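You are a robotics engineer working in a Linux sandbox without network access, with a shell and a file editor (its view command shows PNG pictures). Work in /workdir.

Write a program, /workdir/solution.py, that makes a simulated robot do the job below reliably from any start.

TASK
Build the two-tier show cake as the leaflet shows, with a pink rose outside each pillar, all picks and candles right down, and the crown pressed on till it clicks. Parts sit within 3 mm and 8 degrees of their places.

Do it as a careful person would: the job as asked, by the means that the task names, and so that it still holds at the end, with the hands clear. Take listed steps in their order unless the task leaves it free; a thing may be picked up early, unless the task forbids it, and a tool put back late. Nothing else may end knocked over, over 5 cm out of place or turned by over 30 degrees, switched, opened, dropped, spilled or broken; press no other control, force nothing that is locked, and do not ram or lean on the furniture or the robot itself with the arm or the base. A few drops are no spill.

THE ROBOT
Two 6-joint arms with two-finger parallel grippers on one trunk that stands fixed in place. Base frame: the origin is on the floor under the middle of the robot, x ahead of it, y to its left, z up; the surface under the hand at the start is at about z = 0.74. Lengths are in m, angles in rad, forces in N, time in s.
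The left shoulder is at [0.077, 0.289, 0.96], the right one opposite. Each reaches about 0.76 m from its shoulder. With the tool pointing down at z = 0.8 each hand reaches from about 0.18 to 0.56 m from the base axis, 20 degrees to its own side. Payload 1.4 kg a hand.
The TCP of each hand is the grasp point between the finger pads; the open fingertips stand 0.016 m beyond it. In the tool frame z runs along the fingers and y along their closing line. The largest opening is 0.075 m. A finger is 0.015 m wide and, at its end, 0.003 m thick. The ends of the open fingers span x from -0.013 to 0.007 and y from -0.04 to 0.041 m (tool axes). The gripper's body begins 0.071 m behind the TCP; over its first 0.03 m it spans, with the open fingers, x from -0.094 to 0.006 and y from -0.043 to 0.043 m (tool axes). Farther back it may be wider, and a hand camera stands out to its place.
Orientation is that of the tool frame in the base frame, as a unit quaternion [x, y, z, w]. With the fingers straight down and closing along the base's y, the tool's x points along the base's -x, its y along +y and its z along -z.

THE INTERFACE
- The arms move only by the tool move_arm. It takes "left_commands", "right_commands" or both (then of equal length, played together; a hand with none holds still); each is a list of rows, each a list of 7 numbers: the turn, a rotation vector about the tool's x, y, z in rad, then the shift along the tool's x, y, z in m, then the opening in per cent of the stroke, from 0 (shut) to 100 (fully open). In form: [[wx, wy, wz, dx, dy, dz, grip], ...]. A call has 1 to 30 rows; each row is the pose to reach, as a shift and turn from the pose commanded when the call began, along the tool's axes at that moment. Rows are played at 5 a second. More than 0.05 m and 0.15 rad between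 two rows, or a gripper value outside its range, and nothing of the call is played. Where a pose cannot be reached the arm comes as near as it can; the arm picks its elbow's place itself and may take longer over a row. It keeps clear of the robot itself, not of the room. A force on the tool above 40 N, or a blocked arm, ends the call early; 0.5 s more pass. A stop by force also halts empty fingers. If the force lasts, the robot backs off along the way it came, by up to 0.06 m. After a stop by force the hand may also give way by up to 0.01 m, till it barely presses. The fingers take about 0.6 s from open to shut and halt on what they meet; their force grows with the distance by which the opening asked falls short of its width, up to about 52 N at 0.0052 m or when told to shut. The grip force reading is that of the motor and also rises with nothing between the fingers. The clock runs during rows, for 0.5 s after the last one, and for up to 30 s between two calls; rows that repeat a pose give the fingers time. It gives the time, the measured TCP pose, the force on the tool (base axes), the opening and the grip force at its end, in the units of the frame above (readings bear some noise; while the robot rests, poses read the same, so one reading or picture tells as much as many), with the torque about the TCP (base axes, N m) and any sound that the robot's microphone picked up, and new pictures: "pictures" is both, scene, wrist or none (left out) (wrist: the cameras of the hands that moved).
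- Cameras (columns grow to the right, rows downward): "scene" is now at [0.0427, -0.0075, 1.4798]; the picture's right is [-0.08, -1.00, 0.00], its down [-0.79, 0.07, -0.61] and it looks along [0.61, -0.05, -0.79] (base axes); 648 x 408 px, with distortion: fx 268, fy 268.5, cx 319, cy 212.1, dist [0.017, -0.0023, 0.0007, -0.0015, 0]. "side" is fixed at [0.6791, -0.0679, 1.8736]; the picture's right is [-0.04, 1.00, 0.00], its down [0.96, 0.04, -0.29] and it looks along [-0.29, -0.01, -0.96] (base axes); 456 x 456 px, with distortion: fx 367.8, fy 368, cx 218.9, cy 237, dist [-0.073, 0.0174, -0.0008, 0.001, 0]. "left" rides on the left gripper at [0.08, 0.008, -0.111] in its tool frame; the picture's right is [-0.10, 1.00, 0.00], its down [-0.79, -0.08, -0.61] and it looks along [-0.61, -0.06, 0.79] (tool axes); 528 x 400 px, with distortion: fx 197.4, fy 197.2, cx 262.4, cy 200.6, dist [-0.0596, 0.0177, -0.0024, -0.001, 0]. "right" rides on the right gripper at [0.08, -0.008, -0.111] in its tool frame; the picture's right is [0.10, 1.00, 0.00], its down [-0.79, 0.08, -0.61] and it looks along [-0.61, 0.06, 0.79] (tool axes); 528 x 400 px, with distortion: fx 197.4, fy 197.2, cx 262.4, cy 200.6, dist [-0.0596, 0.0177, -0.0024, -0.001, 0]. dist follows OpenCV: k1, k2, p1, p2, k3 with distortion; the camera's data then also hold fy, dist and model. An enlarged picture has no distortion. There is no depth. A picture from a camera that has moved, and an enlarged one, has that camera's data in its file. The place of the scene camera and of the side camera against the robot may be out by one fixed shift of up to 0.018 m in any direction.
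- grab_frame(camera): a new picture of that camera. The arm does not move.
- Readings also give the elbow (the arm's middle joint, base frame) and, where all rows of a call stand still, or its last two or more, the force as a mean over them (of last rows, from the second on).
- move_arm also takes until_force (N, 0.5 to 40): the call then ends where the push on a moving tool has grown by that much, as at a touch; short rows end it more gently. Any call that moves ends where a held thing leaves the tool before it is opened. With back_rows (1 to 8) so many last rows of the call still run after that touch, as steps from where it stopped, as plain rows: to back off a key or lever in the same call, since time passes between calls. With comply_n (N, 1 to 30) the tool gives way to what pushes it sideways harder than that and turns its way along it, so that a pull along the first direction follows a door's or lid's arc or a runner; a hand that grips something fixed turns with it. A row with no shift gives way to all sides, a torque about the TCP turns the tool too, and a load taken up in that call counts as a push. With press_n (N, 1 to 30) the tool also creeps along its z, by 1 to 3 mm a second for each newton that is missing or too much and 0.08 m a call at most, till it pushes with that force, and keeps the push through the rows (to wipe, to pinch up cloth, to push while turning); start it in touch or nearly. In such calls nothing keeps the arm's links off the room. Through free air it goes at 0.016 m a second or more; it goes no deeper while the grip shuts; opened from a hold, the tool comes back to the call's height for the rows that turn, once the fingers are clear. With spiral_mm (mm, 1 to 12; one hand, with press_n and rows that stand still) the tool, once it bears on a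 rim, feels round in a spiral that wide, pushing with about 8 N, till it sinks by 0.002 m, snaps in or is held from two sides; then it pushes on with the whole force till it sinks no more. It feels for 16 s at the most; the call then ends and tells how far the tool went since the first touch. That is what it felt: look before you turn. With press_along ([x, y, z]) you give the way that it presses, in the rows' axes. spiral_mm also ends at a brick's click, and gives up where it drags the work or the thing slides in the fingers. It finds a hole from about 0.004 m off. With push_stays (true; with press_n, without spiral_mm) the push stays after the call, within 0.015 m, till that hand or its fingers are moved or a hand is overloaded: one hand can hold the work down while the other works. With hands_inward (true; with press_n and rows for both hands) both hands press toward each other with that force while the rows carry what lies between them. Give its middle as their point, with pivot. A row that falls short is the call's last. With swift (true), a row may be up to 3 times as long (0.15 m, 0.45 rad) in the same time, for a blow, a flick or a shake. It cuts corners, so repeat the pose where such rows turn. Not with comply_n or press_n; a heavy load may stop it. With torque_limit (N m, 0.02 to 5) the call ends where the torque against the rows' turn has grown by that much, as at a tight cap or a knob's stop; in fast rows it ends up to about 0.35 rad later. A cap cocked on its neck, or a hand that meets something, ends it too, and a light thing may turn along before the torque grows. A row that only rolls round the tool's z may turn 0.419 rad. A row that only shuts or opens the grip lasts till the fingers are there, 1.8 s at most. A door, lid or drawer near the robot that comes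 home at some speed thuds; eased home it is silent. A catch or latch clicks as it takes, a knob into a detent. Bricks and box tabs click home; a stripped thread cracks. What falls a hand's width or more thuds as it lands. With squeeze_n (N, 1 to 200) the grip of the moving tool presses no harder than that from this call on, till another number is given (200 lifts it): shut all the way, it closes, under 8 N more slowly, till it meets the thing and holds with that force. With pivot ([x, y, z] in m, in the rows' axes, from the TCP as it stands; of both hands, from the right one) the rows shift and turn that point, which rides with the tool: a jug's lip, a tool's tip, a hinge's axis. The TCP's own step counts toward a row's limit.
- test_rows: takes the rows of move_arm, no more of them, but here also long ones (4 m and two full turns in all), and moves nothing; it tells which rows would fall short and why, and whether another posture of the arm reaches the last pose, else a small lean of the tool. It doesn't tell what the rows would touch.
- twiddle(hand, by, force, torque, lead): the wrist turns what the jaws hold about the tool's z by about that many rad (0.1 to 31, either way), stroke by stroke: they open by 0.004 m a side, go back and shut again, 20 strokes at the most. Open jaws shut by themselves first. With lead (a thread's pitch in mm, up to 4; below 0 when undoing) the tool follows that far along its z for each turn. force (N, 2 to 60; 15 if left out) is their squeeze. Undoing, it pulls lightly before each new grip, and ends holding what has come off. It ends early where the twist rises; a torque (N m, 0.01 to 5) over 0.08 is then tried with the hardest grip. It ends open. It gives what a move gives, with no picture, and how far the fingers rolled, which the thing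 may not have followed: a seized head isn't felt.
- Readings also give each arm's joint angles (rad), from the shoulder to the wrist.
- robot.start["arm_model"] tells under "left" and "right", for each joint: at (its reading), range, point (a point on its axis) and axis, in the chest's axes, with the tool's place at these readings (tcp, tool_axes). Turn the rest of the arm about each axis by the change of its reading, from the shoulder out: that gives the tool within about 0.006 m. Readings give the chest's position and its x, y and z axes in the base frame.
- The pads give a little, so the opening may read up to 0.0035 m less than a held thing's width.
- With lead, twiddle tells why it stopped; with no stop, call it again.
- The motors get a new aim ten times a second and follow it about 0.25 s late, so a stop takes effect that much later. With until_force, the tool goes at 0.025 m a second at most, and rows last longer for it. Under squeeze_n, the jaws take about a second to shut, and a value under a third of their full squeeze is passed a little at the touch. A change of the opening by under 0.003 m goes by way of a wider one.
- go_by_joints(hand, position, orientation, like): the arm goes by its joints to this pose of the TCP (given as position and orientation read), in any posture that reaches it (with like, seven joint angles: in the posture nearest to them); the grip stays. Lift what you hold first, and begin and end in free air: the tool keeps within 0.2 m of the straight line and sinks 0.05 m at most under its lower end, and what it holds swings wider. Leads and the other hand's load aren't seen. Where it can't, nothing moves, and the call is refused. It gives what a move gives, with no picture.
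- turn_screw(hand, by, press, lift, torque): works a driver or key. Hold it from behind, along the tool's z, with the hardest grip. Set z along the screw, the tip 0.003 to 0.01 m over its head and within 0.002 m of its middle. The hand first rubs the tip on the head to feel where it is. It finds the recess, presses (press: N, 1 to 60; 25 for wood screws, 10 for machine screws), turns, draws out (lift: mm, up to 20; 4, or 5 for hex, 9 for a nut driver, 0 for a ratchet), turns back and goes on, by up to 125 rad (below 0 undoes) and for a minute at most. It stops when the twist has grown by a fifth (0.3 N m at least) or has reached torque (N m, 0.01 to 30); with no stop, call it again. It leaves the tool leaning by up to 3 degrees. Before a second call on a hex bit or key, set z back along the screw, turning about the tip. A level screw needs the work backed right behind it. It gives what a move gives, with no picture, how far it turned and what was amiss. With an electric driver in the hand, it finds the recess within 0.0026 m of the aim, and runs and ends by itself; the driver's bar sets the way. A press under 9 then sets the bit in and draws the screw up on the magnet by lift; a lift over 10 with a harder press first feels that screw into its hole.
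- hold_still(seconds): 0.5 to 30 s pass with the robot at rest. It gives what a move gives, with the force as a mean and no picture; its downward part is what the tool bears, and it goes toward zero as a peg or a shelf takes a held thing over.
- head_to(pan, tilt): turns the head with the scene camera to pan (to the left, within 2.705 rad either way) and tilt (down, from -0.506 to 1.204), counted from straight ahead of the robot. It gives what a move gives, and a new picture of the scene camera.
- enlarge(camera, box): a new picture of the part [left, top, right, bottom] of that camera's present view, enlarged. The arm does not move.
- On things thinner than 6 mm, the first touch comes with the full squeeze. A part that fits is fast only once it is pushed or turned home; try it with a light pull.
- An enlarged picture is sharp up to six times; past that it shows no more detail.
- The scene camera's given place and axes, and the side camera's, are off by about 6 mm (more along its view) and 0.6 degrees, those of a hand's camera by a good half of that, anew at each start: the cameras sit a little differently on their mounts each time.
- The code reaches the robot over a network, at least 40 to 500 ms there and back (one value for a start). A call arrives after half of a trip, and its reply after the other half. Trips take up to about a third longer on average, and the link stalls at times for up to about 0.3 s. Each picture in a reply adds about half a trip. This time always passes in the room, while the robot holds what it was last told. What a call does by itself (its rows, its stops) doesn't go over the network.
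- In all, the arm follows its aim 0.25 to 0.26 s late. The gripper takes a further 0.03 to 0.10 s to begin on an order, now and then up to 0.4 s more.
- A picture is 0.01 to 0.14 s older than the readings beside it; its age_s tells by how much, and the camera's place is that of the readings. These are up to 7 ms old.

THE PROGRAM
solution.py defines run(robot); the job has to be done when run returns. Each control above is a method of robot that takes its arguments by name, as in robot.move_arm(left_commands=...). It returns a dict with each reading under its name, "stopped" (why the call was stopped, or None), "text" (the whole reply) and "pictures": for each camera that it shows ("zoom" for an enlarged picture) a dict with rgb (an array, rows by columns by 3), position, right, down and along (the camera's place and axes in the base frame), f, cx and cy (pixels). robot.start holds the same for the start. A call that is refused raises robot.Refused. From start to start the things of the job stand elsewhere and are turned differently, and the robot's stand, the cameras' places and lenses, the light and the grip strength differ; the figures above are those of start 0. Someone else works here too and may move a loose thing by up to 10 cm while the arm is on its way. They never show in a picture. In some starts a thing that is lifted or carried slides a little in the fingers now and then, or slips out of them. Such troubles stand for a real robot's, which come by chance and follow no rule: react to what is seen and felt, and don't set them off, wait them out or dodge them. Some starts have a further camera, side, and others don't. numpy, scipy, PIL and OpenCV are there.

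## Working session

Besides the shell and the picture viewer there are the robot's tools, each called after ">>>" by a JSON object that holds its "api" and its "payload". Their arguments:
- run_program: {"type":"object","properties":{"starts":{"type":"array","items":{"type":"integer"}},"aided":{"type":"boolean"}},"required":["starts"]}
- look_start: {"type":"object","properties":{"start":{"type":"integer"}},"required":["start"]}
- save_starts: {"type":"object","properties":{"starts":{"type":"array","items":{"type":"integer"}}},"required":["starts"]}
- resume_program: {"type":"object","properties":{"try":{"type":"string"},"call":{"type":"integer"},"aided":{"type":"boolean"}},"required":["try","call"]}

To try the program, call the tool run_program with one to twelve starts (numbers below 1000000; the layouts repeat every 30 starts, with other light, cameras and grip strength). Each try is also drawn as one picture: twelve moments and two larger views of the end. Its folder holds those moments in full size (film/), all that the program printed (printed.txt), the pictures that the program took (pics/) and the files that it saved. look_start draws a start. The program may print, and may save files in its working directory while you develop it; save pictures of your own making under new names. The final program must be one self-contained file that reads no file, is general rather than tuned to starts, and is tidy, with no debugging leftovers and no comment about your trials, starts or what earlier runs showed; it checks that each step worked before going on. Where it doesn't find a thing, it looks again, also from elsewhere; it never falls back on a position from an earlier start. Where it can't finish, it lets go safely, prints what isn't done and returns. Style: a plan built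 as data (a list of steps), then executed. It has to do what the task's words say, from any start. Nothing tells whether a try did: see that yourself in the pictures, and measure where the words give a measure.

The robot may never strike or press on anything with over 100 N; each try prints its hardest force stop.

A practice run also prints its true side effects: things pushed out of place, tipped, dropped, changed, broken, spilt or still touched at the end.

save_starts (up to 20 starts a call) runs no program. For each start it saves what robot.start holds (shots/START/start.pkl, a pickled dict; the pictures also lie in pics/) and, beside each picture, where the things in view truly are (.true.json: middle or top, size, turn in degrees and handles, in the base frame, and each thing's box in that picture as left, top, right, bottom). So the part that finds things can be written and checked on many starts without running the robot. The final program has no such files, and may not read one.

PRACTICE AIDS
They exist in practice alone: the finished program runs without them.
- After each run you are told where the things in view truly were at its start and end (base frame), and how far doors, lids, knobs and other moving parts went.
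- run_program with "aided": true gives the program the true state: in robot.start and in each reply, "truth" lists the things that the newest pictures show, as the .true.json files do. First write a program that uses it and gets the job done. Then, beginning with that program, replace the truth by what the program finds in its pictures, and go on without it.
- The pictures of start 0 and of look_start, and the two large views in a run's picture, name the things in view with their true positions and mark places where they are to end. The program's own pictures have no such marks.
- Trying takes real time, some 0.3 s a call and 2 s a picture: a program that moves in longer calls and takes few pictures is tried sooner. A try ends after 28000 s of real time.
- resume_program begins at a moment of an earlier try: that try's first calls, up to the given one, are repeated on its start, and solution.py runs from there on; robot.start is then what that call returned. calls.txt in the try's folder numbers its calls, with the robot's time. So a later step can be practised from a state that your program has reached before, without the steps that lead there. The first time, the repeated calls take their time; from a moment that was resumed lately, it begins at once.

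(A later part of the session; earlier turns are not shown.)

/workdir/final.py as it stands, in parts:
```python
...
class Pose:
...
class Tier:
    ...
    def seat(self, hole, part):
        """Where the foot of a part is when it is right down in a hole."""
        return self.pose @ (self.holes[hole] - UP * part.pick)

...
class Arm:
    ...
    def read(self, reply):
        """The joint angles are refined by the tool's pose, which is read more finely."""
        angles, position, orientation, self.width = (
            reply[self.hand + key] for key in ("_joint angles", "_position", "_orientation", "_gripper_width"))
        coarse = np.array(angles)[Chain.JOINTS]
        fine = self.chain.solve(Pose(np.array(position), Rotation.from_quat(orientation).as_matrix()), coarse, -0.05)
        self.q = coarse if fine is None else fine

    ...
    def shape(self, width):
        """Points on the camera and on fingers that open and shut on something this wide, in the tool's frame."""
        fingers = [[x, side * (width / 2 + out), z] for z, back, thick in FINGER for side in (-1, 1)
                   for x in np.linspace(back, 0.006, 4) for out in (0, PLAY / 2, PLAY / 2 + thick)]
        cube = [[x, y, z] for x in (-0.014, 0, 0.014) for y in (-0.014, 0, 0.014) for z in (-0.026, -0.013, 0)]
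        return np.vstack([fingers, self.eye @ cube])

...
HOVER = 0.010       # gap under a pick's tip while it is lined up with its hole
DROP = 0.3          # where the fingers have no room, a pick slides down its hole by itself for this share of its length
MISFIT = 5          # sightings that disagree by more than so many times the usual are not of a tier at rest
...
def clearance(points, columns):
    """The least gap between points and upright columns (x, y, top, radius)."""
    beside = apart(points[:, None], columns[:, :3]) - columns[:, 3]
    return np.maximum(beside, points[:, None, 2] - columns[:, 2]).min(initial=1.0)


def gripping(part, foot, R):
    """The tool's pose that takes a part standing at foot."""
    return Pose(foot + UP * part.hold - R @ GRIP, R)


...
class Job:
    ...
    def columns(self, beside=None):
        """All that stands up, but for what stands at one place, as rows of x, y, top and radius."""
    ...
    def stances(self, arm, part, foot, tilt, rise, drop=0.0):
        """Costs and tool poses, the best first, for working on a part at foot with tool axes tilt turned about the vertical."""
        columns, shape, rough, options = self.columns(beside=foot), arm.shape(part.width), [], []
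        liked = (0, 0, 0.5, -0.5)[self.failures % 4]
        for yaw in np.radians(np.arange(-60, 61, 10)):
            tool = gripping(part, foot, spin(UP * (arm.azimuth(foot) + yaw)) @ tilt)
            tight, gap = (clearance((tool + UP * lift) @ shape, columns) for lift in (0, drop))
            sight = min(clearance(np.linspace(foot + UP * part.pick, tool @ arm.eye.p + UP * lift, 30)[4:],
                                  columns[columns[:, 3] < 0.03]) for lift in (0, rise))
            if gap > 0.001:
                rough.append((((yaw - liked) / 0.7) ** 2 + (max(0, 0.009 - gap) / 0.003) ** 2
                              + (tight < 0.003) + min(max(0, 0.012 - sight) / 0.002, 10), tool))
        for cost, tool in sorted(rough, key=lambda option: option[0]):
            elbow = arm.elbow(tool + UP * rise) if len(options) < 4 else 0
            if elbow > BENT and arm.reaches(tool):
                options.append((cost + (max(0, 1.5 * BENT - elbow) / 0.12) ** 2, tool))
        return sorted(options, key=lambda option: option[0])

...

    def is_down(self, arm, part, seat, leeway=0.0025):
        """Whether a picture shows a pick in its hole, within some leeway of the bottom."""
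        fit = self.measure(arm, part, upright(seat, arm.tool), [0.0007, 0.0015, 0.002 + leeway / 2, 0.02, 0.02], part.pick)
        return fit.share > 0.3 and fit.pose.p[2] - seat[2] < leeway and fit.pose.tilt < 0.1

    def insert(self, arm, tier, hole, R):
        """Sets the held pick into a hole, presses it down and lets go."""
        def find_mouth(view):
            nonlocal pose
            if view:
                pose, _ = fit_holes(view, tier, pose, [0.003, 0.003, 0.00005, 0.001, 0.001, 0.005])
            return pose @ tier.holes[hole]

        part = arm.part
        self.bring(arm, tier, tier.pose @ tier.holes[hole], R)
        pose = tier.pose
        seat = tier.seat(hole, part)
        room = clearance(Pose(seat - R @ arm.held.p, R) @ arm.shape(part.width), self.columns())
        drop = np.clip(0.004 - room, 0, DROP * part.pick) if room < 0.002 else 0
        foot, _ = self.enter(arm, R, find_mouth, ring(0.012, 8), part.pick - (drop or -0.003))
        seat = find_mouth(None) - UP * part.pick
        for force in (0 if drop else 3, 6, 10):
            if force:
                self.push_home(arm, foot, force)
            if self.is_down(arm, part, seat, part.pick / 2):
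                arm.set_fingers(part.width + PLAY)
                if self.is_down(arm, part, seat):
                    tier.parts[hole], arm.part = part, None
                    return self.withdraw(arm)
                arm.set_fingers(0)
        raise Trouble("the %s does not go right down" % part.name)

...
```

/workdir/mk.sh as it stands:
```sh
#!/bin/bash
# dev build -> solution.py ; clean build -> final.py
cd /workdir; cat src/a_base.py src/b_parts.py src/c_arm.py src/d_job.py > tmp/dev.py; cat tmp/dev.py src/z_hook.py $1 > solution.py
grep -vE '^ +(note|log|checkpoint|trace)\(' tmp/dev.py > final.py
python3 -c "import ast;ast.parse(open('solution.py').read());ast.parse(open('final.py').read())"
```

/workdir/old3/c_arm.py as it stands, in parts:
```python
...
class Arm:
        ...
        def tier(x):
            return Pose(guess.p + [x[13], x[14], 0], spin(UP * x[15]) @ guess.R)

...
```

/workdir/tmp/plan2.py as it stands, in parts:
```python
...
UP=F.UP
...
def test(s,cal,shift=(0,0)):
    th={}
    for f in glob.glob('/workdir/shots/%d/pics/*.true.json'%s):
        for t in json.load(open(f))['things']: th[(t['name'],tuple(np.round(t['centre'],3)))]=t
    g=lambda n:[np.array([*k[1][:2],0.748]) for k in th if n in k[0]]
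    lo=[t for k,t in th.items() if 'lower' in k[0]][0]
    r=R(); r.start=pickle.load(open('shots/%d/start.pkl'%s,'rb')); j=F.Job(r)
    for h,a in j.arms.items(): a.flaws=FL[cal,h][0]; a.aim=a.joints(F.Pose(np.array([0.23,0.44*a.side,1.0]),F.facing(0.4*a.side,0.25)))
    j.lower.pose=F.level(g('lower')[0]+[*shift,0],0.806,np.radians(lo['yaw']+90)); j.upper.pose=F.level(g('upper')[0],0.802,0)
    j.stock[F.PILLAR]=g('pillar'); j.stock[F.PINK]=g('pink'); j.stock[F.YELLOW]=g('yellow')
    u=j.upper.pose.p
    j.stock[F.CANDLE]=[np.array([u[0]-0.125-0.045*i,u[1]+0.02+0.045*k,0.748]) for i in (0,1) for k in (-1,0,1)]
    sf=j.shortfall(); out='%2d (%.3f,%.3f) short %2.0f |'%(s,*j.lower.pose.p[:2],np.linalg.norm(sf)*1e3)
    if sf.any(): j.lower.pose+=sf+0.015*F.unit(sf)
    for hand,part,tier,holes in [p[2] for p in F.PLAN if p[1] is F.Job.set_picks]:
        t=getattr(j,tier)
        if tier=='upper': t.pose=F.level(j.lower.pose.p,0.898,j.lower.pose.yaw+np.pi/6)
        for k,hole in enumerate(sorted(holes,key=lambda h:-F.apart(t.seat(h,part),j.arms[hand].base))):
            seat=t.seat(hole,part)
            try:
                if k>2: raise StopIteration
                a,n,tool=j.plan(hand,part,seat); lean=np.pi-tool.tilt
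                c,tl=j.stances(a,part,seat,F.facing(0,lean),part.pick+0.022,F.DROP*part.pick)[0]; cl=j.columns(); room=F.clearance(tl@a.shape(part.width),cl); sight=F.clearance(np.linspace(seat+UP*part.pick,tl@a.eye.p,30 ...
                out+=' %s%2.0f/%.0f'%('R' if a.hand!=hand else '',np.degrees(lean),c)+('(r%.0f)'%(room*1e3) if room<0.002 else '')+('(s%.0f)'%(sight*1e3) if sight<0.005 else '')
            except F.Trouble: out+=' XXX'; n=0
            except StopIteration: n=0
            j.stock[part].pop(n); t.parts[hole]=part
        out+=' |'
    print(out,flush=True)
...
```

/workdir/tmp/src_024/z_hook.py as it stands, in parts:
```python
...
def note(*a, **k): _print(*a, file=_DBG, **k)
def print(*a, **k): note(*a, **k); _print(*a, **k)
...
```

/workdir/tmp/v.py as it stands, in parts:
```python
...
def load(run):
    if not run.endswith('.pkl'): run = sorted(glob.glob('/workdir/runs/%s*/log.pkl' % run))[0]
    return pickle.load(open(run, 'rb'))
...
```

>>> {"api": "resume_program", "payload": {"try": "024_start16", "call": 149, "aided": true}}

```text
start 16: the program ran to its end; ended at 563 s after 250 calls; force stops 0; side effects: none; picture: runs/026_start16/film.png
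truly, at the start (base frame, m): lower cake tier middle [0.487, -0.007, 0.773], turned -97.0 degrees; pink sugar rose middle [0.352, 0.316, 0.774], turned -88.0 degrees; yellow sugar rose middle [0.354, 0.258, 0.774], turned -88.0 degrees; yellow sugar rose middle [0.356, 0.2, 0.774], turned -88.0 degrees; pink sugar rose middle [0.41, 0.318, 0.774], turned -88.0 degrees; yellow sugar rose middle [0.412, 0.26, 0.774], turned -88.0 degrees; yellow sugar rose middle [0.414, 0.202, 0.774], turned -88.0 degrees; pink sugar rose middle [0.468, 0.32, 0.774], turned -88.0 degrees; yellow sugar rose middle [0.47, 0.262, 0.774], turned -88.0 degrees; yellow sugar rose middle [0.472, 0.204, 0.774], turned -88.0 degrees; cake pillar middle [0.526, 0.322, 0.785], turned -88.0 degrees; cake pillar middle [0.528, 0.264, 0.785], turned -88.0 degrees; cake pillar middle [0.53, 0.206, 0.785], turned -88.0 degrees; upper cake tier middle [0.514, -0.331, 0.804], turned -100.0 degrees; blue cake candle middle [0.369, -0.238, 0.778], turned -100.0 degrees; blue cake candle middle [0.361, -0.281, 0.778], turned -100.0 degrees
truly, at the end (base frame, m): lower cake tier middle [0.487, -0.007, 0.773], turned -97.0 degrees; pink sugar rose middle [0.453, 0.071, 0.804], turned -121.0 degrees; yellow sugar rose middle [0.411, 0.031, 0.804], turned -118.0 degrees; yellow sugar rose middle [0.404, -0.026, 0.804], turned -126.0 degrees; pink sugar rose middle [0.436, -0.075, 0.804], turned -57.0 degrees; yellow sugar rose middle [0.511, 0.075, 0.804], turned -89.0 degrees; yellow sugar rose middle [0.558, 0.04, 0.804], turned -91.0 degrees; pink sugar rose middle [0.571, -0.017, 0.804], turned -103.0 degrees; yellow sugar rose middle [0.492, -0.092, 0.804], turned -103.0 degrees; yellow sugar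 rose middle [0.545, -0.069, 0.804], turned -159.0 degrees; cake pillar middle [0.47, 0.031, 0.815], turned -105.0 degrees; cake pillar middle [0.462, -0.04, 0.815], turned -106.0 degrees; cake pillar middle [0.529, -0.012, 0.815], turned -93.0 degrees; upper cake tier middle [0.514, -0.331, 0.804], turned -100.0 degrees; blue cake candle middle [0.369, -0.238, 0.778], turned -100.0 degrees; blue cake candle middle [0.361, -0.281, 0.778], turned -100.0 degrees
TEST 0 0.61 [-0.5 -0.6 13.3] TEST 1 0.94 [ 0.  -0.2  1.4]
TEST 0 0.7 [-0.1 -1.2 13.1] TEST 1 0.94 [ 0.  -1.4  0.3]
TEST 0 0.67 [ 0.4  0.3 15.8] TEST 1 0.88 [0.1 0.6 1.4]
TEST 0 0.66 [ 0.3 -0.2 21.2] TEST 1 0.78 [0.7 0.4 0.7]
TEST 0 0.75 [ 0.2  0.2 18.1] TEST 1 0.93 [0.  0.2 1.1]
TEST 0 0.69 [-0.1  0.1 15.4] TEST 1 0.93 [ 0.  -0.   1.2]
TEST 0 0.54 [-1.2 -2.1 14.3] TEST 1 0.94 [-0.8 -1.6  1. ]
TEST 0 0.71 [ 0.2 -0.2 16.2] TEST 1 0.9 [0.1 0.4 1. ]
TEST 0 0.73 [-0.6 -0.4 17.8] TEST 1 0.91 [-0.4 -0.4  0.8]
The cake is built.
cpu 37 calls 399 t 562.7
```

```bash
cd /workdir; python3 - <<'PY'
def sub(path, old, new, n=1):
    s=open(path).read(); assert s.count(old)==n, (path, old, s.count(old)); open(path,'w').write(s.replace(old,new))
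A,B,C,D=['src/%s.py'%k for k in ('a_base','b_parts','c_arm','d_job')]
sub(D,"DROP = 0.3 ","DROP = 0.6 ")
sub(D,'''def gripping(part, foot, R):''','''def squeeze_in(points, columns, most):
    """Cost and size of the least lift, up to most, that takes points clear of columns."""
    for lift in np.linspace(0, most, 6 if most else 1):
        gap = clearance(points + UP * lift, columns)
        if gap > (0.002 if lift < most else -0.003 if most else 0.001):
            return (lift / 0.012) ** 2 + min(max(0, 0.009 - gap) / 0.003, 2) ** 2, lift
    return np.inf, most


def gripping(part, foot, R):''')
sub(D,"            tight, gap = (clearance((tool + UP * lift) @ shape, columns) for lift in (0, drop))\n","            tight, _ = squeeze_in(tool @ shape, columns, drop)\n")
sub(D,"""            if gap > 0.001:
                rough.append((((yaw - liked) / 0.7) ** 2 + (max(0, 0.009 - gap) / 0.003) ** 2
                              + (tight < 0.003) + min(max(0, 0.012 - sight) / 0.002, 10), tool))
""","""            if tight < np.inf:
                rough.append((((yaw - liked) / 0.7) ** 2 + tight + min(max(0, 0.012 - sight) / 0.002, 10), tool))
""")
sub(D,'''        seat = tier.seat(hole, part)
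        room = clearance(Pose(seat - R @ arm.held.p, R) @ arm.shape(part.width), self.columns())
        drop = np.clip(0.004 - room, 0, DROP * part.pick) if room < 0.002 else 0
        note("   room", round(room * 1e3, 1), "drop", round(drop * 1e3, 1))
''','''        hand = Pose(tier.seat(hole, part) - R @ arm.held.p, R) @ arm.shape(part.width)
        _, drop = squeeze_in(hand, self.columns(), DROP * part.pick)
        note("   room", round(clearance(hand, self.columns()) * 1e3, 1), "drop", round(drop * 1e3, 1))
''')
sub(D,"if self.is_down(arm, part, seat, part.pick / 2):","if self.is_down(arm, part, seat + UP * drop, 0.007):")
sub(D,"leeway=0.0025","leeway=0.003")
s=open('tmp/plan2.py').read()
s=s.replace("room=F.clearance(tl@a.shape(part.width),cl)","room=F.squeeze_in(tl@a.shape(part.width),cl,F.DROP*part.pick)[1]").replace("'(r%.0f)'%(room*1e3) if room<0.002","'(d%.0f)'%(room*1e3) if room")
open('tmp/plan2.py','w').write(s)
PY
./mk.sh; (python3 tmp/plan2.py 5 5,7,17,23,2 > tmp/o1.txt &  python3 tmp/plan2.py 17 6,7,17,19,16 > tmp/o2.txt; wait); cat tmp/o1.txt tmp/o2.txt
```

```text
arms of 5
 5 (0.528,-0.015) short  0 | 40/0 36/0 24/0 | 44/5(d13) 40/4(d3) 28/2 | R40/2 44/5 36/2 | R48/0 44/1 40/1 |
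 7 (0.542,0.012) short  0 | 40/0 32/0 28/0 | 44/6(d13) 40/3 28/2 | R40/2 R40/2 36/3 | R52/0 48/1 48/0 |
17 (0.524,-0.028) short  0 | 40/0 36/0 28/0 | 48/5(d13) 36/4(d3) 28/2 | R32/2 R40/2 36/3 | R44/1 40/1 40/1 |
23 (0.523,0.002) short  0 | 36/0 32/0 24/0 | 44/4(d13) 32/4 28/2 | R36/2 44/5 32/3 | R44/0 44/0 44/0 |
 2 (0.497,0.010) short  0 | 32/0 28/0 28/0 | 44/4(d13) 28/3(d10) 28/2 | 40/2 R36/2 32/2 | R44/1 44/1 36/1 |
15.157145261764526
arms of 17
 6 (0.533,0.005) short  0 | 36/0 32/0 28/0 | 44/4(d13) 32/4 28/2 | R40/2 R40/2 36/2 | R40/1 44/1 44/0 |
 7 (0.542,0.012) short  0 | 36/1 32/0 28/0 | 44/4(d13) 40/3 28/2 | R40/2 R40/2 36/2 | R52/0 48/1 48/0 |
17 (0.524,-0.028) short  0 | 40/0 32/0 28/0 | 44/4(d13) 32/5 28/2 | R36/2 R40/2 36/2 | R44/0 40/1 40/1 |
19 (0.523,-0.005) short  0 | 36/0 32/0 24/0 | 44/4(d13) 32/4 28/2 | R36/2 R40/2 36/2 | R40/1 44/1 40/1 |
16 (0.487,-0.007) short  0 | 32/0 28/0 28/0 | 36/3(d10) 28/3(d10) 28/2 | 40/2 R32/2 28/2 | 40/4(d9) 36/2 36/0 |
14.004046440124512
```

```bash
cd /workdir; python3 - <<'PY'
def sub(path, old, new, n=1):
    s=open(path).read(); assert s.count(old)==n, (path, old, s.count(old)); open(path,'w').write(s.replace(old,new))
A,B,C,D=['src/%s.py'%k for k in ('a_base','b_parts','c_arm','d_job')]
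sub(D,"""        if gap > (0.002 if lift < most else -0.003 if most else 0.001):
            return (lift / 0.012) ** 2 + min(max(0, 0.009 - gap) / 0.003, 2) ** 2, lift
""","""        if gap > 0.0015:
            return (lift / 0.012) ** 2 + (max(0, 0.009 - gap) / 0.004) ** 2, lift
""")
PY
./mk.sh; (python3 tmp/plan2.py 5 5,7,17 > tmp/o1.txt &  python3 tmp/plan2.py 17 6,7,19 > tmp/o2.txt; wait); cat tmp/o1.txt tmp/o2.txt
```

```text
arms of 5
 5 (0.528,-0.015) short  0 | 40/0 36/0 24/0 | 44/4(d13) 36/3 28/1 | R40/1 44/4 36/1 | R48/0 44/1 40/1 |
 7 (0.542,0.012) short  0 | 40/0 32/0 28/0 | 48/4(d13) 32/3(d3) 28/1 | R40/1 R40/1 36/2 | R52/0 48/0 44/2 |
17 (0.524,-0.028) short  0 | 40/0 36/0 28/0 | 48/4(d13) 36/3 28/1 | R32/1 R40/1 36/2 | R44/1 40/1 40/1 |
20.608091354370117
arms of 17
 6 (0.533,0.005) short  0 | 36/0 32/0 28/0 | 44/3(d13) 32/3 28/1 | R40/1 R40/1 32/2 | R40/1 44/1 44/0 |
 7 (0.542,0.012) short  0 | 36/1 32/0 28/0 | 44/3(d13) 32/3(d3) 28/1 | R40/1 R40/1 36/1 | R52/0 48/0 48/0 |
19 (0.523,-0.005) short  0 | 36/0 32/0 24/0 | 44/3(d13) 32/3(d3) 28/1 | R36/1 R40/1 36/1 | R40/1 44/1 40/1 |
20.05253791809082
```

>>> {"api": "run_program", "payload": {"starts": [5,7,17,2], "aided": true}}

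```text
start 5: the program ran to its end; ended at 1060 s after 645 calls; force stops 0; side effects: none; picture: runs/027_start5/film.png
truly, at the start (base frame, m): lower cake tier middle [0.528, -0.015, 0.773], turned -87.0 degrees; pink sugar rose middle [0.37, 0.346, 0.774], turned -93.0 degrees; yellow sugar rose middle [0.368, 0.288, 0.774], turned -93.0 degrees; yellow sugar rose middle [0.365, 0.23, 0.774], turned -93.0 degrees; pink sugar rose middle [0.428, 0.344, 0.774], turned -93.0 degrees; yellow sugar rose middle [0.426, 0.286, 0.774], turned -93.0 degrees; yellow sugar rose middle [0.423, 0.228, 0.774], turned -93.0 degrees; pink sugar rose middle [0.486, 0.341, 0.774], turned -93.0 degrees; yellow sugar rose middle [0.484, 0.283, 0.774], turned -93.0 degrees; yellow sugar rose middle [0.481, 0.225, 0.774], turned -93.0 degrees; cake pillar middle [0.544, 0.339, 0.785], turned -93.0 degrees; cake pillar middle [0.542, 0.281, 0.785], turned -93.0 degrees; cake pillar middle [0.539, 0.223, 0.785], turned -93.0 degrees; upper cake tier middle [0.518, -0.358, 0.804], turned -123.0 degrees; blue cake candle middle [0.421, -0.215, 0.778], turned -123.0 degrees; blue cake candle middle [0.397, -0.252, 0.778], turned -123.0 degrees
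truly, at the end (base frame, m): lower cake tier middle [0.529, -0.015, 0.773], turned -87.0 degrees; pink sugar rose middle [0.483, 0.056, 0.804], turned -132.0 degrees; yellow sugar rose middle [0.448, 0.01, 0.804], turned -128.0 degrees; yellow sugar rose middle [0.596, -0.066, 0.804], turned -110.0 degrees; pink sugar rose middle [0.491, -0.091, 0.804], turned -92.0 degrees; yellow sugar rose middle [0.451, -0.048, 0.804], turned -102.0 degrees; yellow sugar rose middle [0.539, 0.069, 0.804], turned -106.0 degrees; pink sugar rose middle [0.613, -0.01, 0.804], turned -88.0 degrees; yellow sugar rose middle [0.591, 0.043, 0.804], turned -86.0 degrees; yellow sugar rose middle [0.548, -0.097, 0.804], turned -152.0 degrees; cake pillar middle [0.571, -0.012, 0.815], turned -89.0 degrees; cake pillar middle [0.506, 0.021, 0.815], turned -93.0 degrees; cake pillar middle [0.51, -0.052, 0.815], turned -94.0 degrees; upper cake tier middle [0.53, -0.014, 0.9], turned -87.0 degrees; blue cake candle middle [0.563, 0.007, 0.91], turned -116.0 degrees; blue cake candle middle [0.494, 0.004, 0.91], turned -96.0 degrees
The cake is built.
cpu 132 calls 645 t 1060.1

start 7: the program ran to its end; ended at 1065 s after 701 calls; force stops 0; side effects: none; picture: runs/027_start7/film.png
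truly, at the start (base frame, m): lower cake tier middle [0.542, 0.012, 0.773], turned -90.0 degrees; pink sugar rose middle [0.355, 0.318, 0.774], turned -88.0 degrees; yellow sugar rose middle [0.357, 0.26, 0.774], turned -88.0 degrees; yellow sugar rose middle [0.359, 0.202, 0.774], turned -88.0 degrees; pink sugar rose middle [0.413, 0.32, 0.774], turned -88.0 degrees; yellow sugar rose middle [0.415, 0.262, 0.774], turned -88.0 degrees; yellow sugar rose middle [0.417, 0.204, 0.774], turned -88.0 degrees; pink sugar rose middle [0.471, 0.322, 0.774], turned -88.0 degrees; yellow sugar rose middle [0.473, 0.264, 0.774], turned -88.0 degrees; yellow sugar rose middle [0.475, 0.206, 0.774], turned -88.0 degrees; cake pillar middle [0.529, 0.324, 0.785], turned -88.0 degrees; cake pillar middle [0.531, 0.266, 0.785], turned -88.0 degrees; cake pillar middle [0.533, 0.208, 0.785], turned -88.0 degrees; upper cake tier middle [0.547, -0.35, 0.804], turned -108.0 degrees; blue cake candle middle [0.416, -0.238, 0.778], turned -108.0 degrees; blue cake candle middle [0.403, -0.28, 0.778], turned -108.0 degrees
truly, at the end (base frame, m): lower cake tier middle [0.542, 0.012, 0.773], turned -90.0 degrees; pink sugar rose middle [0.5, 0.085, 0.804], turned -117.0 degrees; yellow sugar rose middle [0.463, 0.04, 0.804], turned -111.0 degrees; yellow sugar rose middle [0.608, -0.043, 0.804], turned -122.0 degrees; pink sugar rose middle [0.5, -0.062, 0.804], turned -81.0 degrees; yellow sugar rose middle [0.463, -0.018, 0.804], turned -99.0 degrees; yellow sugar rose middle [0.558, -0.072, 0.804], turned -117.0 degrees; pink sugar rose middle [0.627, 0.012, 0.804], turned -87.0 degrees; yellow sugar rose middle [0.557, 0.095, 0.804], turned -85.0 degrees; yellow sugar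 rose middle [0.608, 0.066, 0.804], turned -99.0 degrees; cake pillar middle [0.522, 0.049, 0.815], turned -102.0 degrees; cake pillar middle [0.522, -0.025, 0.815], turned -100.0 degrees; cake pillar middle [0.585, 0.012, 0.815], turned -88.0 degrees; upper cake tier middle [0.543, 0.012, 0.9], turned -91.0 degrees; blue cake candle middle [0.578, 0.032, 0.91], turned -97.0 degrees; blue cake candle middle [0.508, -0.007, 0.91], turned -78.0 degrees
The cake is built.
cpu 138 calls 701 t 1065.2

start 17: the program ran to its end; ended at 1307 s after 758 calls; force stops 0; side effects: none; picture: runs/027_start17/film.png
truly, at the start (base frame, m): lower cake tier middle [0.524, -0.028, 0.773], turned -89.0 degrees; pink sugar rose middle [0.365, 0.322, 0.774], turned -93.0 degrees; yellow sugar rose middle [0.362, 0.264, 0.774], turned -93.0 degrees; yellow sugar rose middle [0.359, 0.206, 0.774], turned -93.0 degrees; pink sugar rose middle [0.423, 0.319, 0.774], turned -93.0 degrees; yellow sugar rose middle [0.42, 0.261, 0.774], turned -93.0 degrees; yellow sugar rose middle [0.417, 0.203, 0.774], turned -93.0 degrees; pink sugar rose middle [0.481, 0.316, 0.774], turned -93.0 degrees; yellow sugar rose middle [0.478, 0.258, 0.774], turned -93.0 degrees; yellow sugar rose middle [0.475, 0.2, 0.774], turned -93.0 degrees; cake pillar middle [0.539, 0.313, 0.785], turned -93.0 degrees; cake pillar middle [0.536, 0.255, 0.785], turned -93.0 degrees; cake pillar middle [0.533, 0.197, 0.785], turned -93.0 degrees; upper cake tier middle [0.512, -0.294, 0.804], turned -69.0 degrees; blue cake candle middle [0.34, -0.288, 0.778], turned -69.0 degrees; blue cake candle middle [0.355, -0.33, 0.778], turned -69.0 degrees
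truly, at the end (base frame, m): lower cake tier middle [0.524, -0.028, 0.773], turned -89.0 degrees; pink sugar rose middle [0.481, 0.044, 0.804], turned -137.0 degrees; yellow sugar rose middle [0.444, -0.001, 0.804], turned -124.0 degrees; yellow sugar rose middle [0.59, -0.082, 0.804], turned -110.0 degrees; pink sugar rose middle [0.482, -0.103, 0.804], turned -90.0 degrees; yellow sugar rose middle [0.445, -0.059, 0.804], turned -100.0 degrees; yellow sugar rose middle [0.54, -0.112, 0.804], turned -125.0 degrees; pink sugar rose middle [0.609, -0.027, 0.804], turned -86.0 degrees; yellow sugar rose middle [0.538, 0.055, 0.804], turned -84.0 degrees; yellow sugar rose middle [0.588, 0.026, 0.804], turned -104.0 degrees; cake pillar middle [0.504, -0.065, 0.815], turned -165.0 degrees; cake pillar middle [0.503, 0.008, 0.815], turned -103.0 degrees; cake pillar middle [0.567, -0.028, 0.815], turned -97.0 degrees; upper cake tier middle [0.525, -0.028, 0.9], turned -90.0 degrees; blue cake candle middle [0.56, -0.008, 0.91], turned -56.0 degrees; blue cake candle middle [0.491, -0.048, 0.91], turned -33.0 degrees
Trouble: the upper tier is not to be seen in the fingers
   @ 448 Trouble [('set_tier', 1510), ('find_pegs', 1444), ('tier_in_hand', 1418)]
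Trouble: the upper tier is not to be seen in the fingers
   @ 456 Trouble [('set_tier', 1510), ('find_pegs', 1444), ('tier_in_hand', 1418)]
Trouble: the upper tier is not to be seen in the fingers
   @ 484 Trouble [('set_tier', 1510), ('find_pegs', 1444), ('tier_in_hand', 1418)]
Trouble: stopped in row 7 (right hand): the held thing left the tool; the commanded pose is now the measured one
   @ 489 Stopped [('fly', 920), ('travel', 747), ('play', 704)]
The cake is built.
cpu 147 calls 758 t 1307.0

start 2: the program ran to its end; ended at 1220 s after 687 calls; force stops 0; side effects: none; picture: runs/027_start2/film.png
truly, at the start (base frame, m): lower cake tier middle [0.497, 0.01, 0.773], turned -96.0 degrees; pink sugar rose middle [0.368, 0.333, 0.774], turned -96.0 degrees; yellow sugar rose middle [0.362, 0.276, 0.774], turned -96.0 degrees; yellow sugar rose middle [0.357, 0.218, 0.774], turned -96.0 degrees; pink sugar rose middle [0.426, 0.328, 0.774], turned -96.0 degrees; yellow sugar rose middle [0.42, 0.27, 0.774], turned -96.0 degrees; yellow sugar rose middle [0.414, 0.212, 0.774], turned -96.0 degrees; pink sugar rose middle [0.483, 0.322, 0.774], turned -96.0 degrees; yellow sugar rose middle [0.478, 0.265, 0.774], turned -96.0 degrees; yellow sugar rose middle [0.472, 0.207, 0.774], turned -96.0 degrees; cake pillar middle [0.541, 0.317, 0.785], turned -96.0 degrees; cake pillar middle [0.535, 0.259, 0.785], turned -96.0 degrees; cake pillar middle [0.53, 0.201, 0.785], turned -96.0 degrees; upper cake tier middle [0.481, -0.342, 0.804], turned -112.0 degrees; blue cake candle middle [0.357, -0.222, 0.778], turned -112.0 degrees; blue cake candle middle [0.341, -0.263, 0.778], turned -112.0 degrees
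truly, at the end (base frame, m): lower cake tier middle [0.497, 0.01, 0.773], turned -96.0 degrees; pink sugar rose middle [0.463, 0.087, 0.804], turned -129.0 degrees; yellow sugar rose middle [0.421, 0.047, 0.804], turned -126.0 degrees; yellow sugar rose middle [0.415, -0.011, 0.804], turned -121.0 degrees; pink sugar rose middle [0.447, -0.058, 0.804], turned -134.0 degrees; yellow sugar rose middle [0.521, 0.091, 0.804], turned -86.0 degrees; yellow sugar rose middle [0.568, 0.057, 0.804], turned -87.0 degrees; pink sugar rose middle [0.582, 0.0, 0.804], turned -98.0 degrees; yellow sugar rose middle [0.503, -0.075, 0.804], turned -101.0 degrees; yellow sugar rose middle [0.556, -0.052, 0.804], turned -158.0 degrees; cake pillar middle [0.539, 0.006, 0.815], turned -159.0 degrees; cake pillar middle [0.481, 0.049, 0.815], turned -91.0 degrees; cake pillar middle [0.473, -0.024, 0.815], turned -104.0 degrees; upper cake tier middle [0.498, 0.011, 0.9], turned -96.0 degrees; blue cake candle middle [0.534, 0.027, 0.91], turned -110.0 degrees; blue cake candle middle [0.494, -0.029, 0.91], turned -87.0 degrees
The cake is built.
cpu 146 calls 687 t 1219.4
```

```bash
cd /workdir; awk '/== set the upper tier/,/== set the candles/' runs/027_start17/dbg.txt | cut -c1-220; python3 tmp/v.py 027_start17 'tier_in_hand|grasp|trace|look_down|find_pegs' 5 300 436 530
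```

```text
== set the upper tier on the pillars 436 717.0
upper tier t 717.0 436
   post [ 0.5148 -0.2922  0.8009] lean 40.0 yaw 19.40738092239115
   above 0.75 [ 0.5143 -0.2913  0.8032] [-0.5  0.9  1.2]
   at 0.74 [-0.4  0.5  0.7] z 803.9 err [ -2.    1.2 -19.1]
   at 0.83 [-0.3 -0.  -0.3] z 803.6 err [-0.7  0.6 -0.5]
   width 0.0151
   tier in hand [0] [ 3.8 -3.4 -0. ] [-0.  0. -3.] z 0.8291 tilt 2.6
Trouble: the upper tier is not to be seen in the fingers
   @ 448 Trouble [('set_tier', 1510), ('find_pegs', 1444), ('tier_in_hand', 1418)]
found lower tier [ 0.523  -0.0261  0.806 ] 0.014336841062175943 (np.float64(0.0014032468959930193), np.float64(-0.009485408370599302))
== set the upper tier on the pillars 455 750.0
upper tier t 750.0 455
   tier in hand [0] [ 3.9 -3.5 -0. ] [-0.  0. -3.] z 0.9224 tilt 2.6
Trouble: the upper tier is not to be seen in the fingers
   @ 456 Trouble [('set_tier', 1510), ('find_pegs', 1444), ('tier_in_hand', 1418)]
put back [24.2  2.5 22.9]
found lower tier [ 0.5231 -0.0261  0.806 ] 0.01477989625260825 (np.float64(7.163984609760776e-05), np.float64(0.0004430551904324176))
found upper tier [ 0.5236 -0.2921  0.802 ] 2.8199815306486293 (np.float64(0.008762856250262135), np.float64(-0.1688673769409914))
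== set the upper tier on the pillars 471 781.7
upper tier t 781.7 471
   post [ 0.5265 -0.2938  0.8012] lean 40.0 yaw 10.919058064574756
   above 0.84 [ 0.526  -0.2942  0.8033] [-0.5 -0.4  1.3]
   at 0.91 [-0.8  0.1  0.7] z 804.0 err [ -1.   -1.3 -20.2]
   at 0.9 [-0.2 -0.4 -0.3] z 803.8 err [0.4 1.3 0.5]
   at 0.9 [-0.2  0.5  0. ] z 803.8 err [ 0.4 -0.   1. ]
   width 0.0152
   tier in hand [0] [ 4.8 -4.1  0.1] [-0.  -0.1 -3.5] z 0.8266 tilt 2.9
Trouble: the upper tier is not to be seen in the fingers
   @ 484 Trouble [('set_tier', 1510), ('find_pegs', 1444), ('tier_in_hand', 1418)]
   !! 489 809.7 stopped in row 7 (right hand): the held thing left the tool; the commanded pose is now the measured one ['stopped in row 7 (right hand): the held thing left the tool; the commanded pose is now the measure
Trouble: stopped in row 7 (right hand): the held thing left the tool; the commanded pose is now the measured one
   @ 489 Stopped [('fly', 920), ('travel', 747), ('play', 704)]
RESET before [1.6 0.1 3.6] [ 0.2  0.1 -0.9  0.5 -0.1  0.2]
RESET after [0.7 1.  0.5] [ 0.3  0.1 -0.2  0.2 -0.   0.2]
found lower tier [ 0.523  -0.0261  0.806 ] 0.015362601493706165 (np.float64(0.0001217504614079662), np.float64(0.0005827052410980471))
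found upper tier [ 0.5234 -0.3038  0.802 ] 2.935641481409224 (np.float64(0.010505809753630945), np.float64(0.10964501118554537))
== set the upper tier on the pillars 499 823.6
upper tier t 823.6 499
   post [ 0.526  -0.3052  0.8012] lean 40.0 yaw 18.86994433094487
   above 0.84 [ 0.5256 -0.3053  0.8033] [-0.4 -0.2  1.3]
   at 0.83 [-0.6 -0.1  0.7] z 804.1 err [  0.5  -0.  -16.5]
   at 0.85 [-0.2  0.6 -0.2] z 803.8 err [-0.2  0.2 -1.6]
   width 0.0152
   tier in hand [0, 1, 2, 3, 4, 5] [-1.1 -0.7 -0.2] [-0.1 -0.1 -0.1] z 0.8272 tilt 2.7
   tier in hand [0, 1, 2, 3, 4, 5] [-0.  0. -0.] [ 0.1  0.1 -0. ] z 0.9563 tilt 1.0
   pegs 0.79 [-0.1 -7.6  2.4] [0.   0.94 0.   0.96 0.   1.  ]
   tier in hand [0, 1, 2, 3, 4, 5] [-0. -0. -0.] [ 0.  0. -0.] z 0.9563 tilt 1.0
   pillars [np.float64(0.7), np.float64(0.76), np.float64(0.73)] [array([ 1.7, -2.3,  0.8]), array([ 1. , -2.8,  0.6]), array([ 2.5, -2.2,  0.2])]
   lower [ 3.7373  0.7363 -0.7164] -0.0003630256875171156
   tier in hand [0, 1, 2, 3, 4, 5] [0. 0. 0.] [-0. -0. -0.] z 0.9126 tilt 0.8
   hover [ 1.2  1.3 15.3] [ 0.5 -0.5 -0.1]
   tier in hand [0, 1, 2, 3, 4, 5] [0. 0. 0.] [ 0. -0.  0.] z 0.9139 tilt 0.2
   hover [-0.4 -1.3 16.6] [0.1 0.2 0.1]
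   tier in hand [0, 1, 2, 3, 4, 5] [-0. -0. -0.] [ 0.  0. -0.] z 0.9134 tilt 0.3
   hover [ 1.2  0.6 16.1] [0.3 0.  0.1]
   tier in hand [0, 1, 2, 3, 4, 5] [-0. -0. -0.] [ 0.  0. -0.] z 0.9152 tilt 0.3
   hover [ 0.4  1.3 17.9] [ 0.3 -0.  -0.1]
   tier in hand [0, 1, 2, 3, 4, 5] [0.2 0.2 0. ] [ 0.3 -0.3 -0. ] z 0.8993 tilt 0.9
   down [0.2 0.4 2. ] [-0.7  0.5  0.1]
   tier in hand [0, 1, 2, 3, 4, 5] [0.1 0.6 1.8] [-0.1 -0.   0.1] z 0.8991 tilt 0.1
   rests [-0.3944 -0.5012  1.8226]
== set the candles 535 892.4Traceback (most recent call last):
  File "/workdir/tmp/v.py", line 50, in <module>
    sheet(items, int(a[3])); print(len(items))
    ~~~~~^^^^^^^^^^^^^^^^^^
  File "/workdir/tmp/v.py", line 35, in sheet
    W = Image.new('RGB', (max(sum(i.width + 2 for i in r) for r in rows), sum(max(i.height for i in r) + 2 for r in rows)))
                          ~~~^^^^^^^^^^^^^^^^^^^^^^^^^^^^^^^^^^^^^^^^^^^
ValueError: max() iterable argument is empty
```

View /workdir/tmp/a.png

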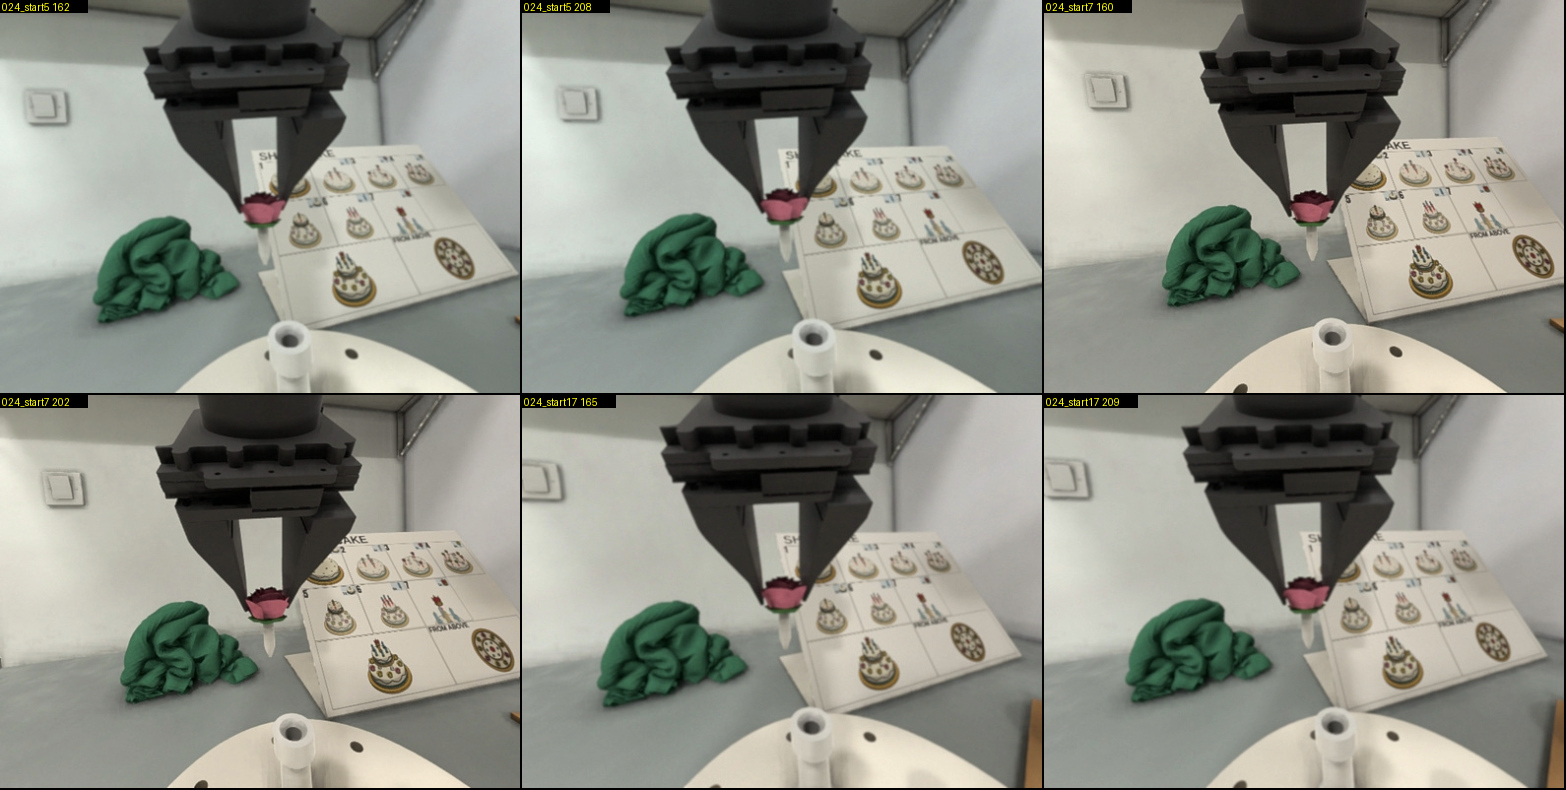

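```bash
cd /workdir; sed -n 20,55p tmp/v.py; python3 - <<'PY'
import sys; sys.path.insert(0,'tmp')
from v import *
L=load('027_start17')
print([(e['n'],e['tag']) for e in L if 'view' in e and 436<e['n']<515])
PY
```

```text
    img = cv2.resize(v.rgb, None, fx=k, fy=k, interpolation=cv2.INTER_AREA if k < 1 else cv2.INTER_CUBIC)
    if gain: img = np.clip(img * (235 / np.percentile(img, 99.5)), 0, 255).astype(np.uint8)
    lab = ''
    for f in e.get('fits', []) if marks else []:
        if f['part'] in PARTS:
            draw(v, PARTS[f['part']], F.Pose(*f['guess']), f['low'], img, (0, 120, 255), k)
            draw(v, PARTS[f['part']], F.Pose(*f['pose']), f['low'], img, (0, 255, 0), k)
        lab += ' %.2f' % f['share']
    if e['tag'] != 'scene': img = img[::-1, ::-1].copy()
    return lab, img
def sheet(items, cols, out='/workdir/tmp/a.png'):
    ims = []
    for lab, a in items:
        i = Image.fromarray(a); d = ImageDraw.Draw(i); d.rectangle((0, 0, 6 * len(lab) + 3, 12), fill=0); d.text((2, 1), lab, fill=(255, 255, 0)); ims.append(i)
    rows = [ims[k:k + cols] for k in range(0, len(ims), cols)]
    W = Image.new('RGB', (max(sum(i.width + 2 for i in r) for r in rows), sum(max(i.height for i in r) + 2 for r in rows)))
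    y = 0
    for r in rows:
        x = 0
        for i in r: W.paste(i, (x, y)); x += i.width + 2
        y += max(i.height for i in r) + 2
    W.save(out)
if __name__ == '__main__':
    a = [x for x in sys.argv if not x.startswith('--')]
    L = load(a[1]); es = [e for e in L if 'view' in e and (re.search(a[2], e['tag']) or str(e['n']) in a[2].split(','))]
    if len(a) > 5: es = es[int(a[5]):int(a[6]) if len(a) > 6 else None]
    items = []
    for e in es:
        lab, img = tile(e, int(a[4]), '--raw' not in sys.argv)
        items.append(('%d %s%s' % (e['n'], e['tag'], lab), img))
    sheet(items, int(a[3])); print(len(items))
[(439, 'look_down'), (441, 'grasp'), (443, 'grasp'), (445, 'grasp'), (448, 'tier_in_hand'), (449, 'scene'), (450, 'trace'), (451, 'trace'), (455, 'scene'), (456, 'tier_in_hand'), (457, 'scene'), (458, 'trace'), (459, 'trace'), (469, 'scene'), (471, 'scene'), (473, 'look_down'), (475, 'grasp'), (477, 'grasp'), (479, 'grasp'), (481, 'grasp'), (484, 'tier_in_hand'), (485, 'scene'), (486, 'trace'), (487, 'trace'), (490, 'scene'), (491, 'trace'), (492, 'trace'), (497, 'scene'), (499, 'scene'), (501, 'look_down'), (503, 'grasp'), (505, 'grasp'), (507, 'grasp'), (510, 'tier_in_hand'), (514, 'tier_in_hand')]
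```

```bash
cd /workdir; python3 tmp/v.py 027_start17 '439,445,448,449,451,456,469,471,473,481,484,487,490,492,501,510' 4 390
```

```text
16
```

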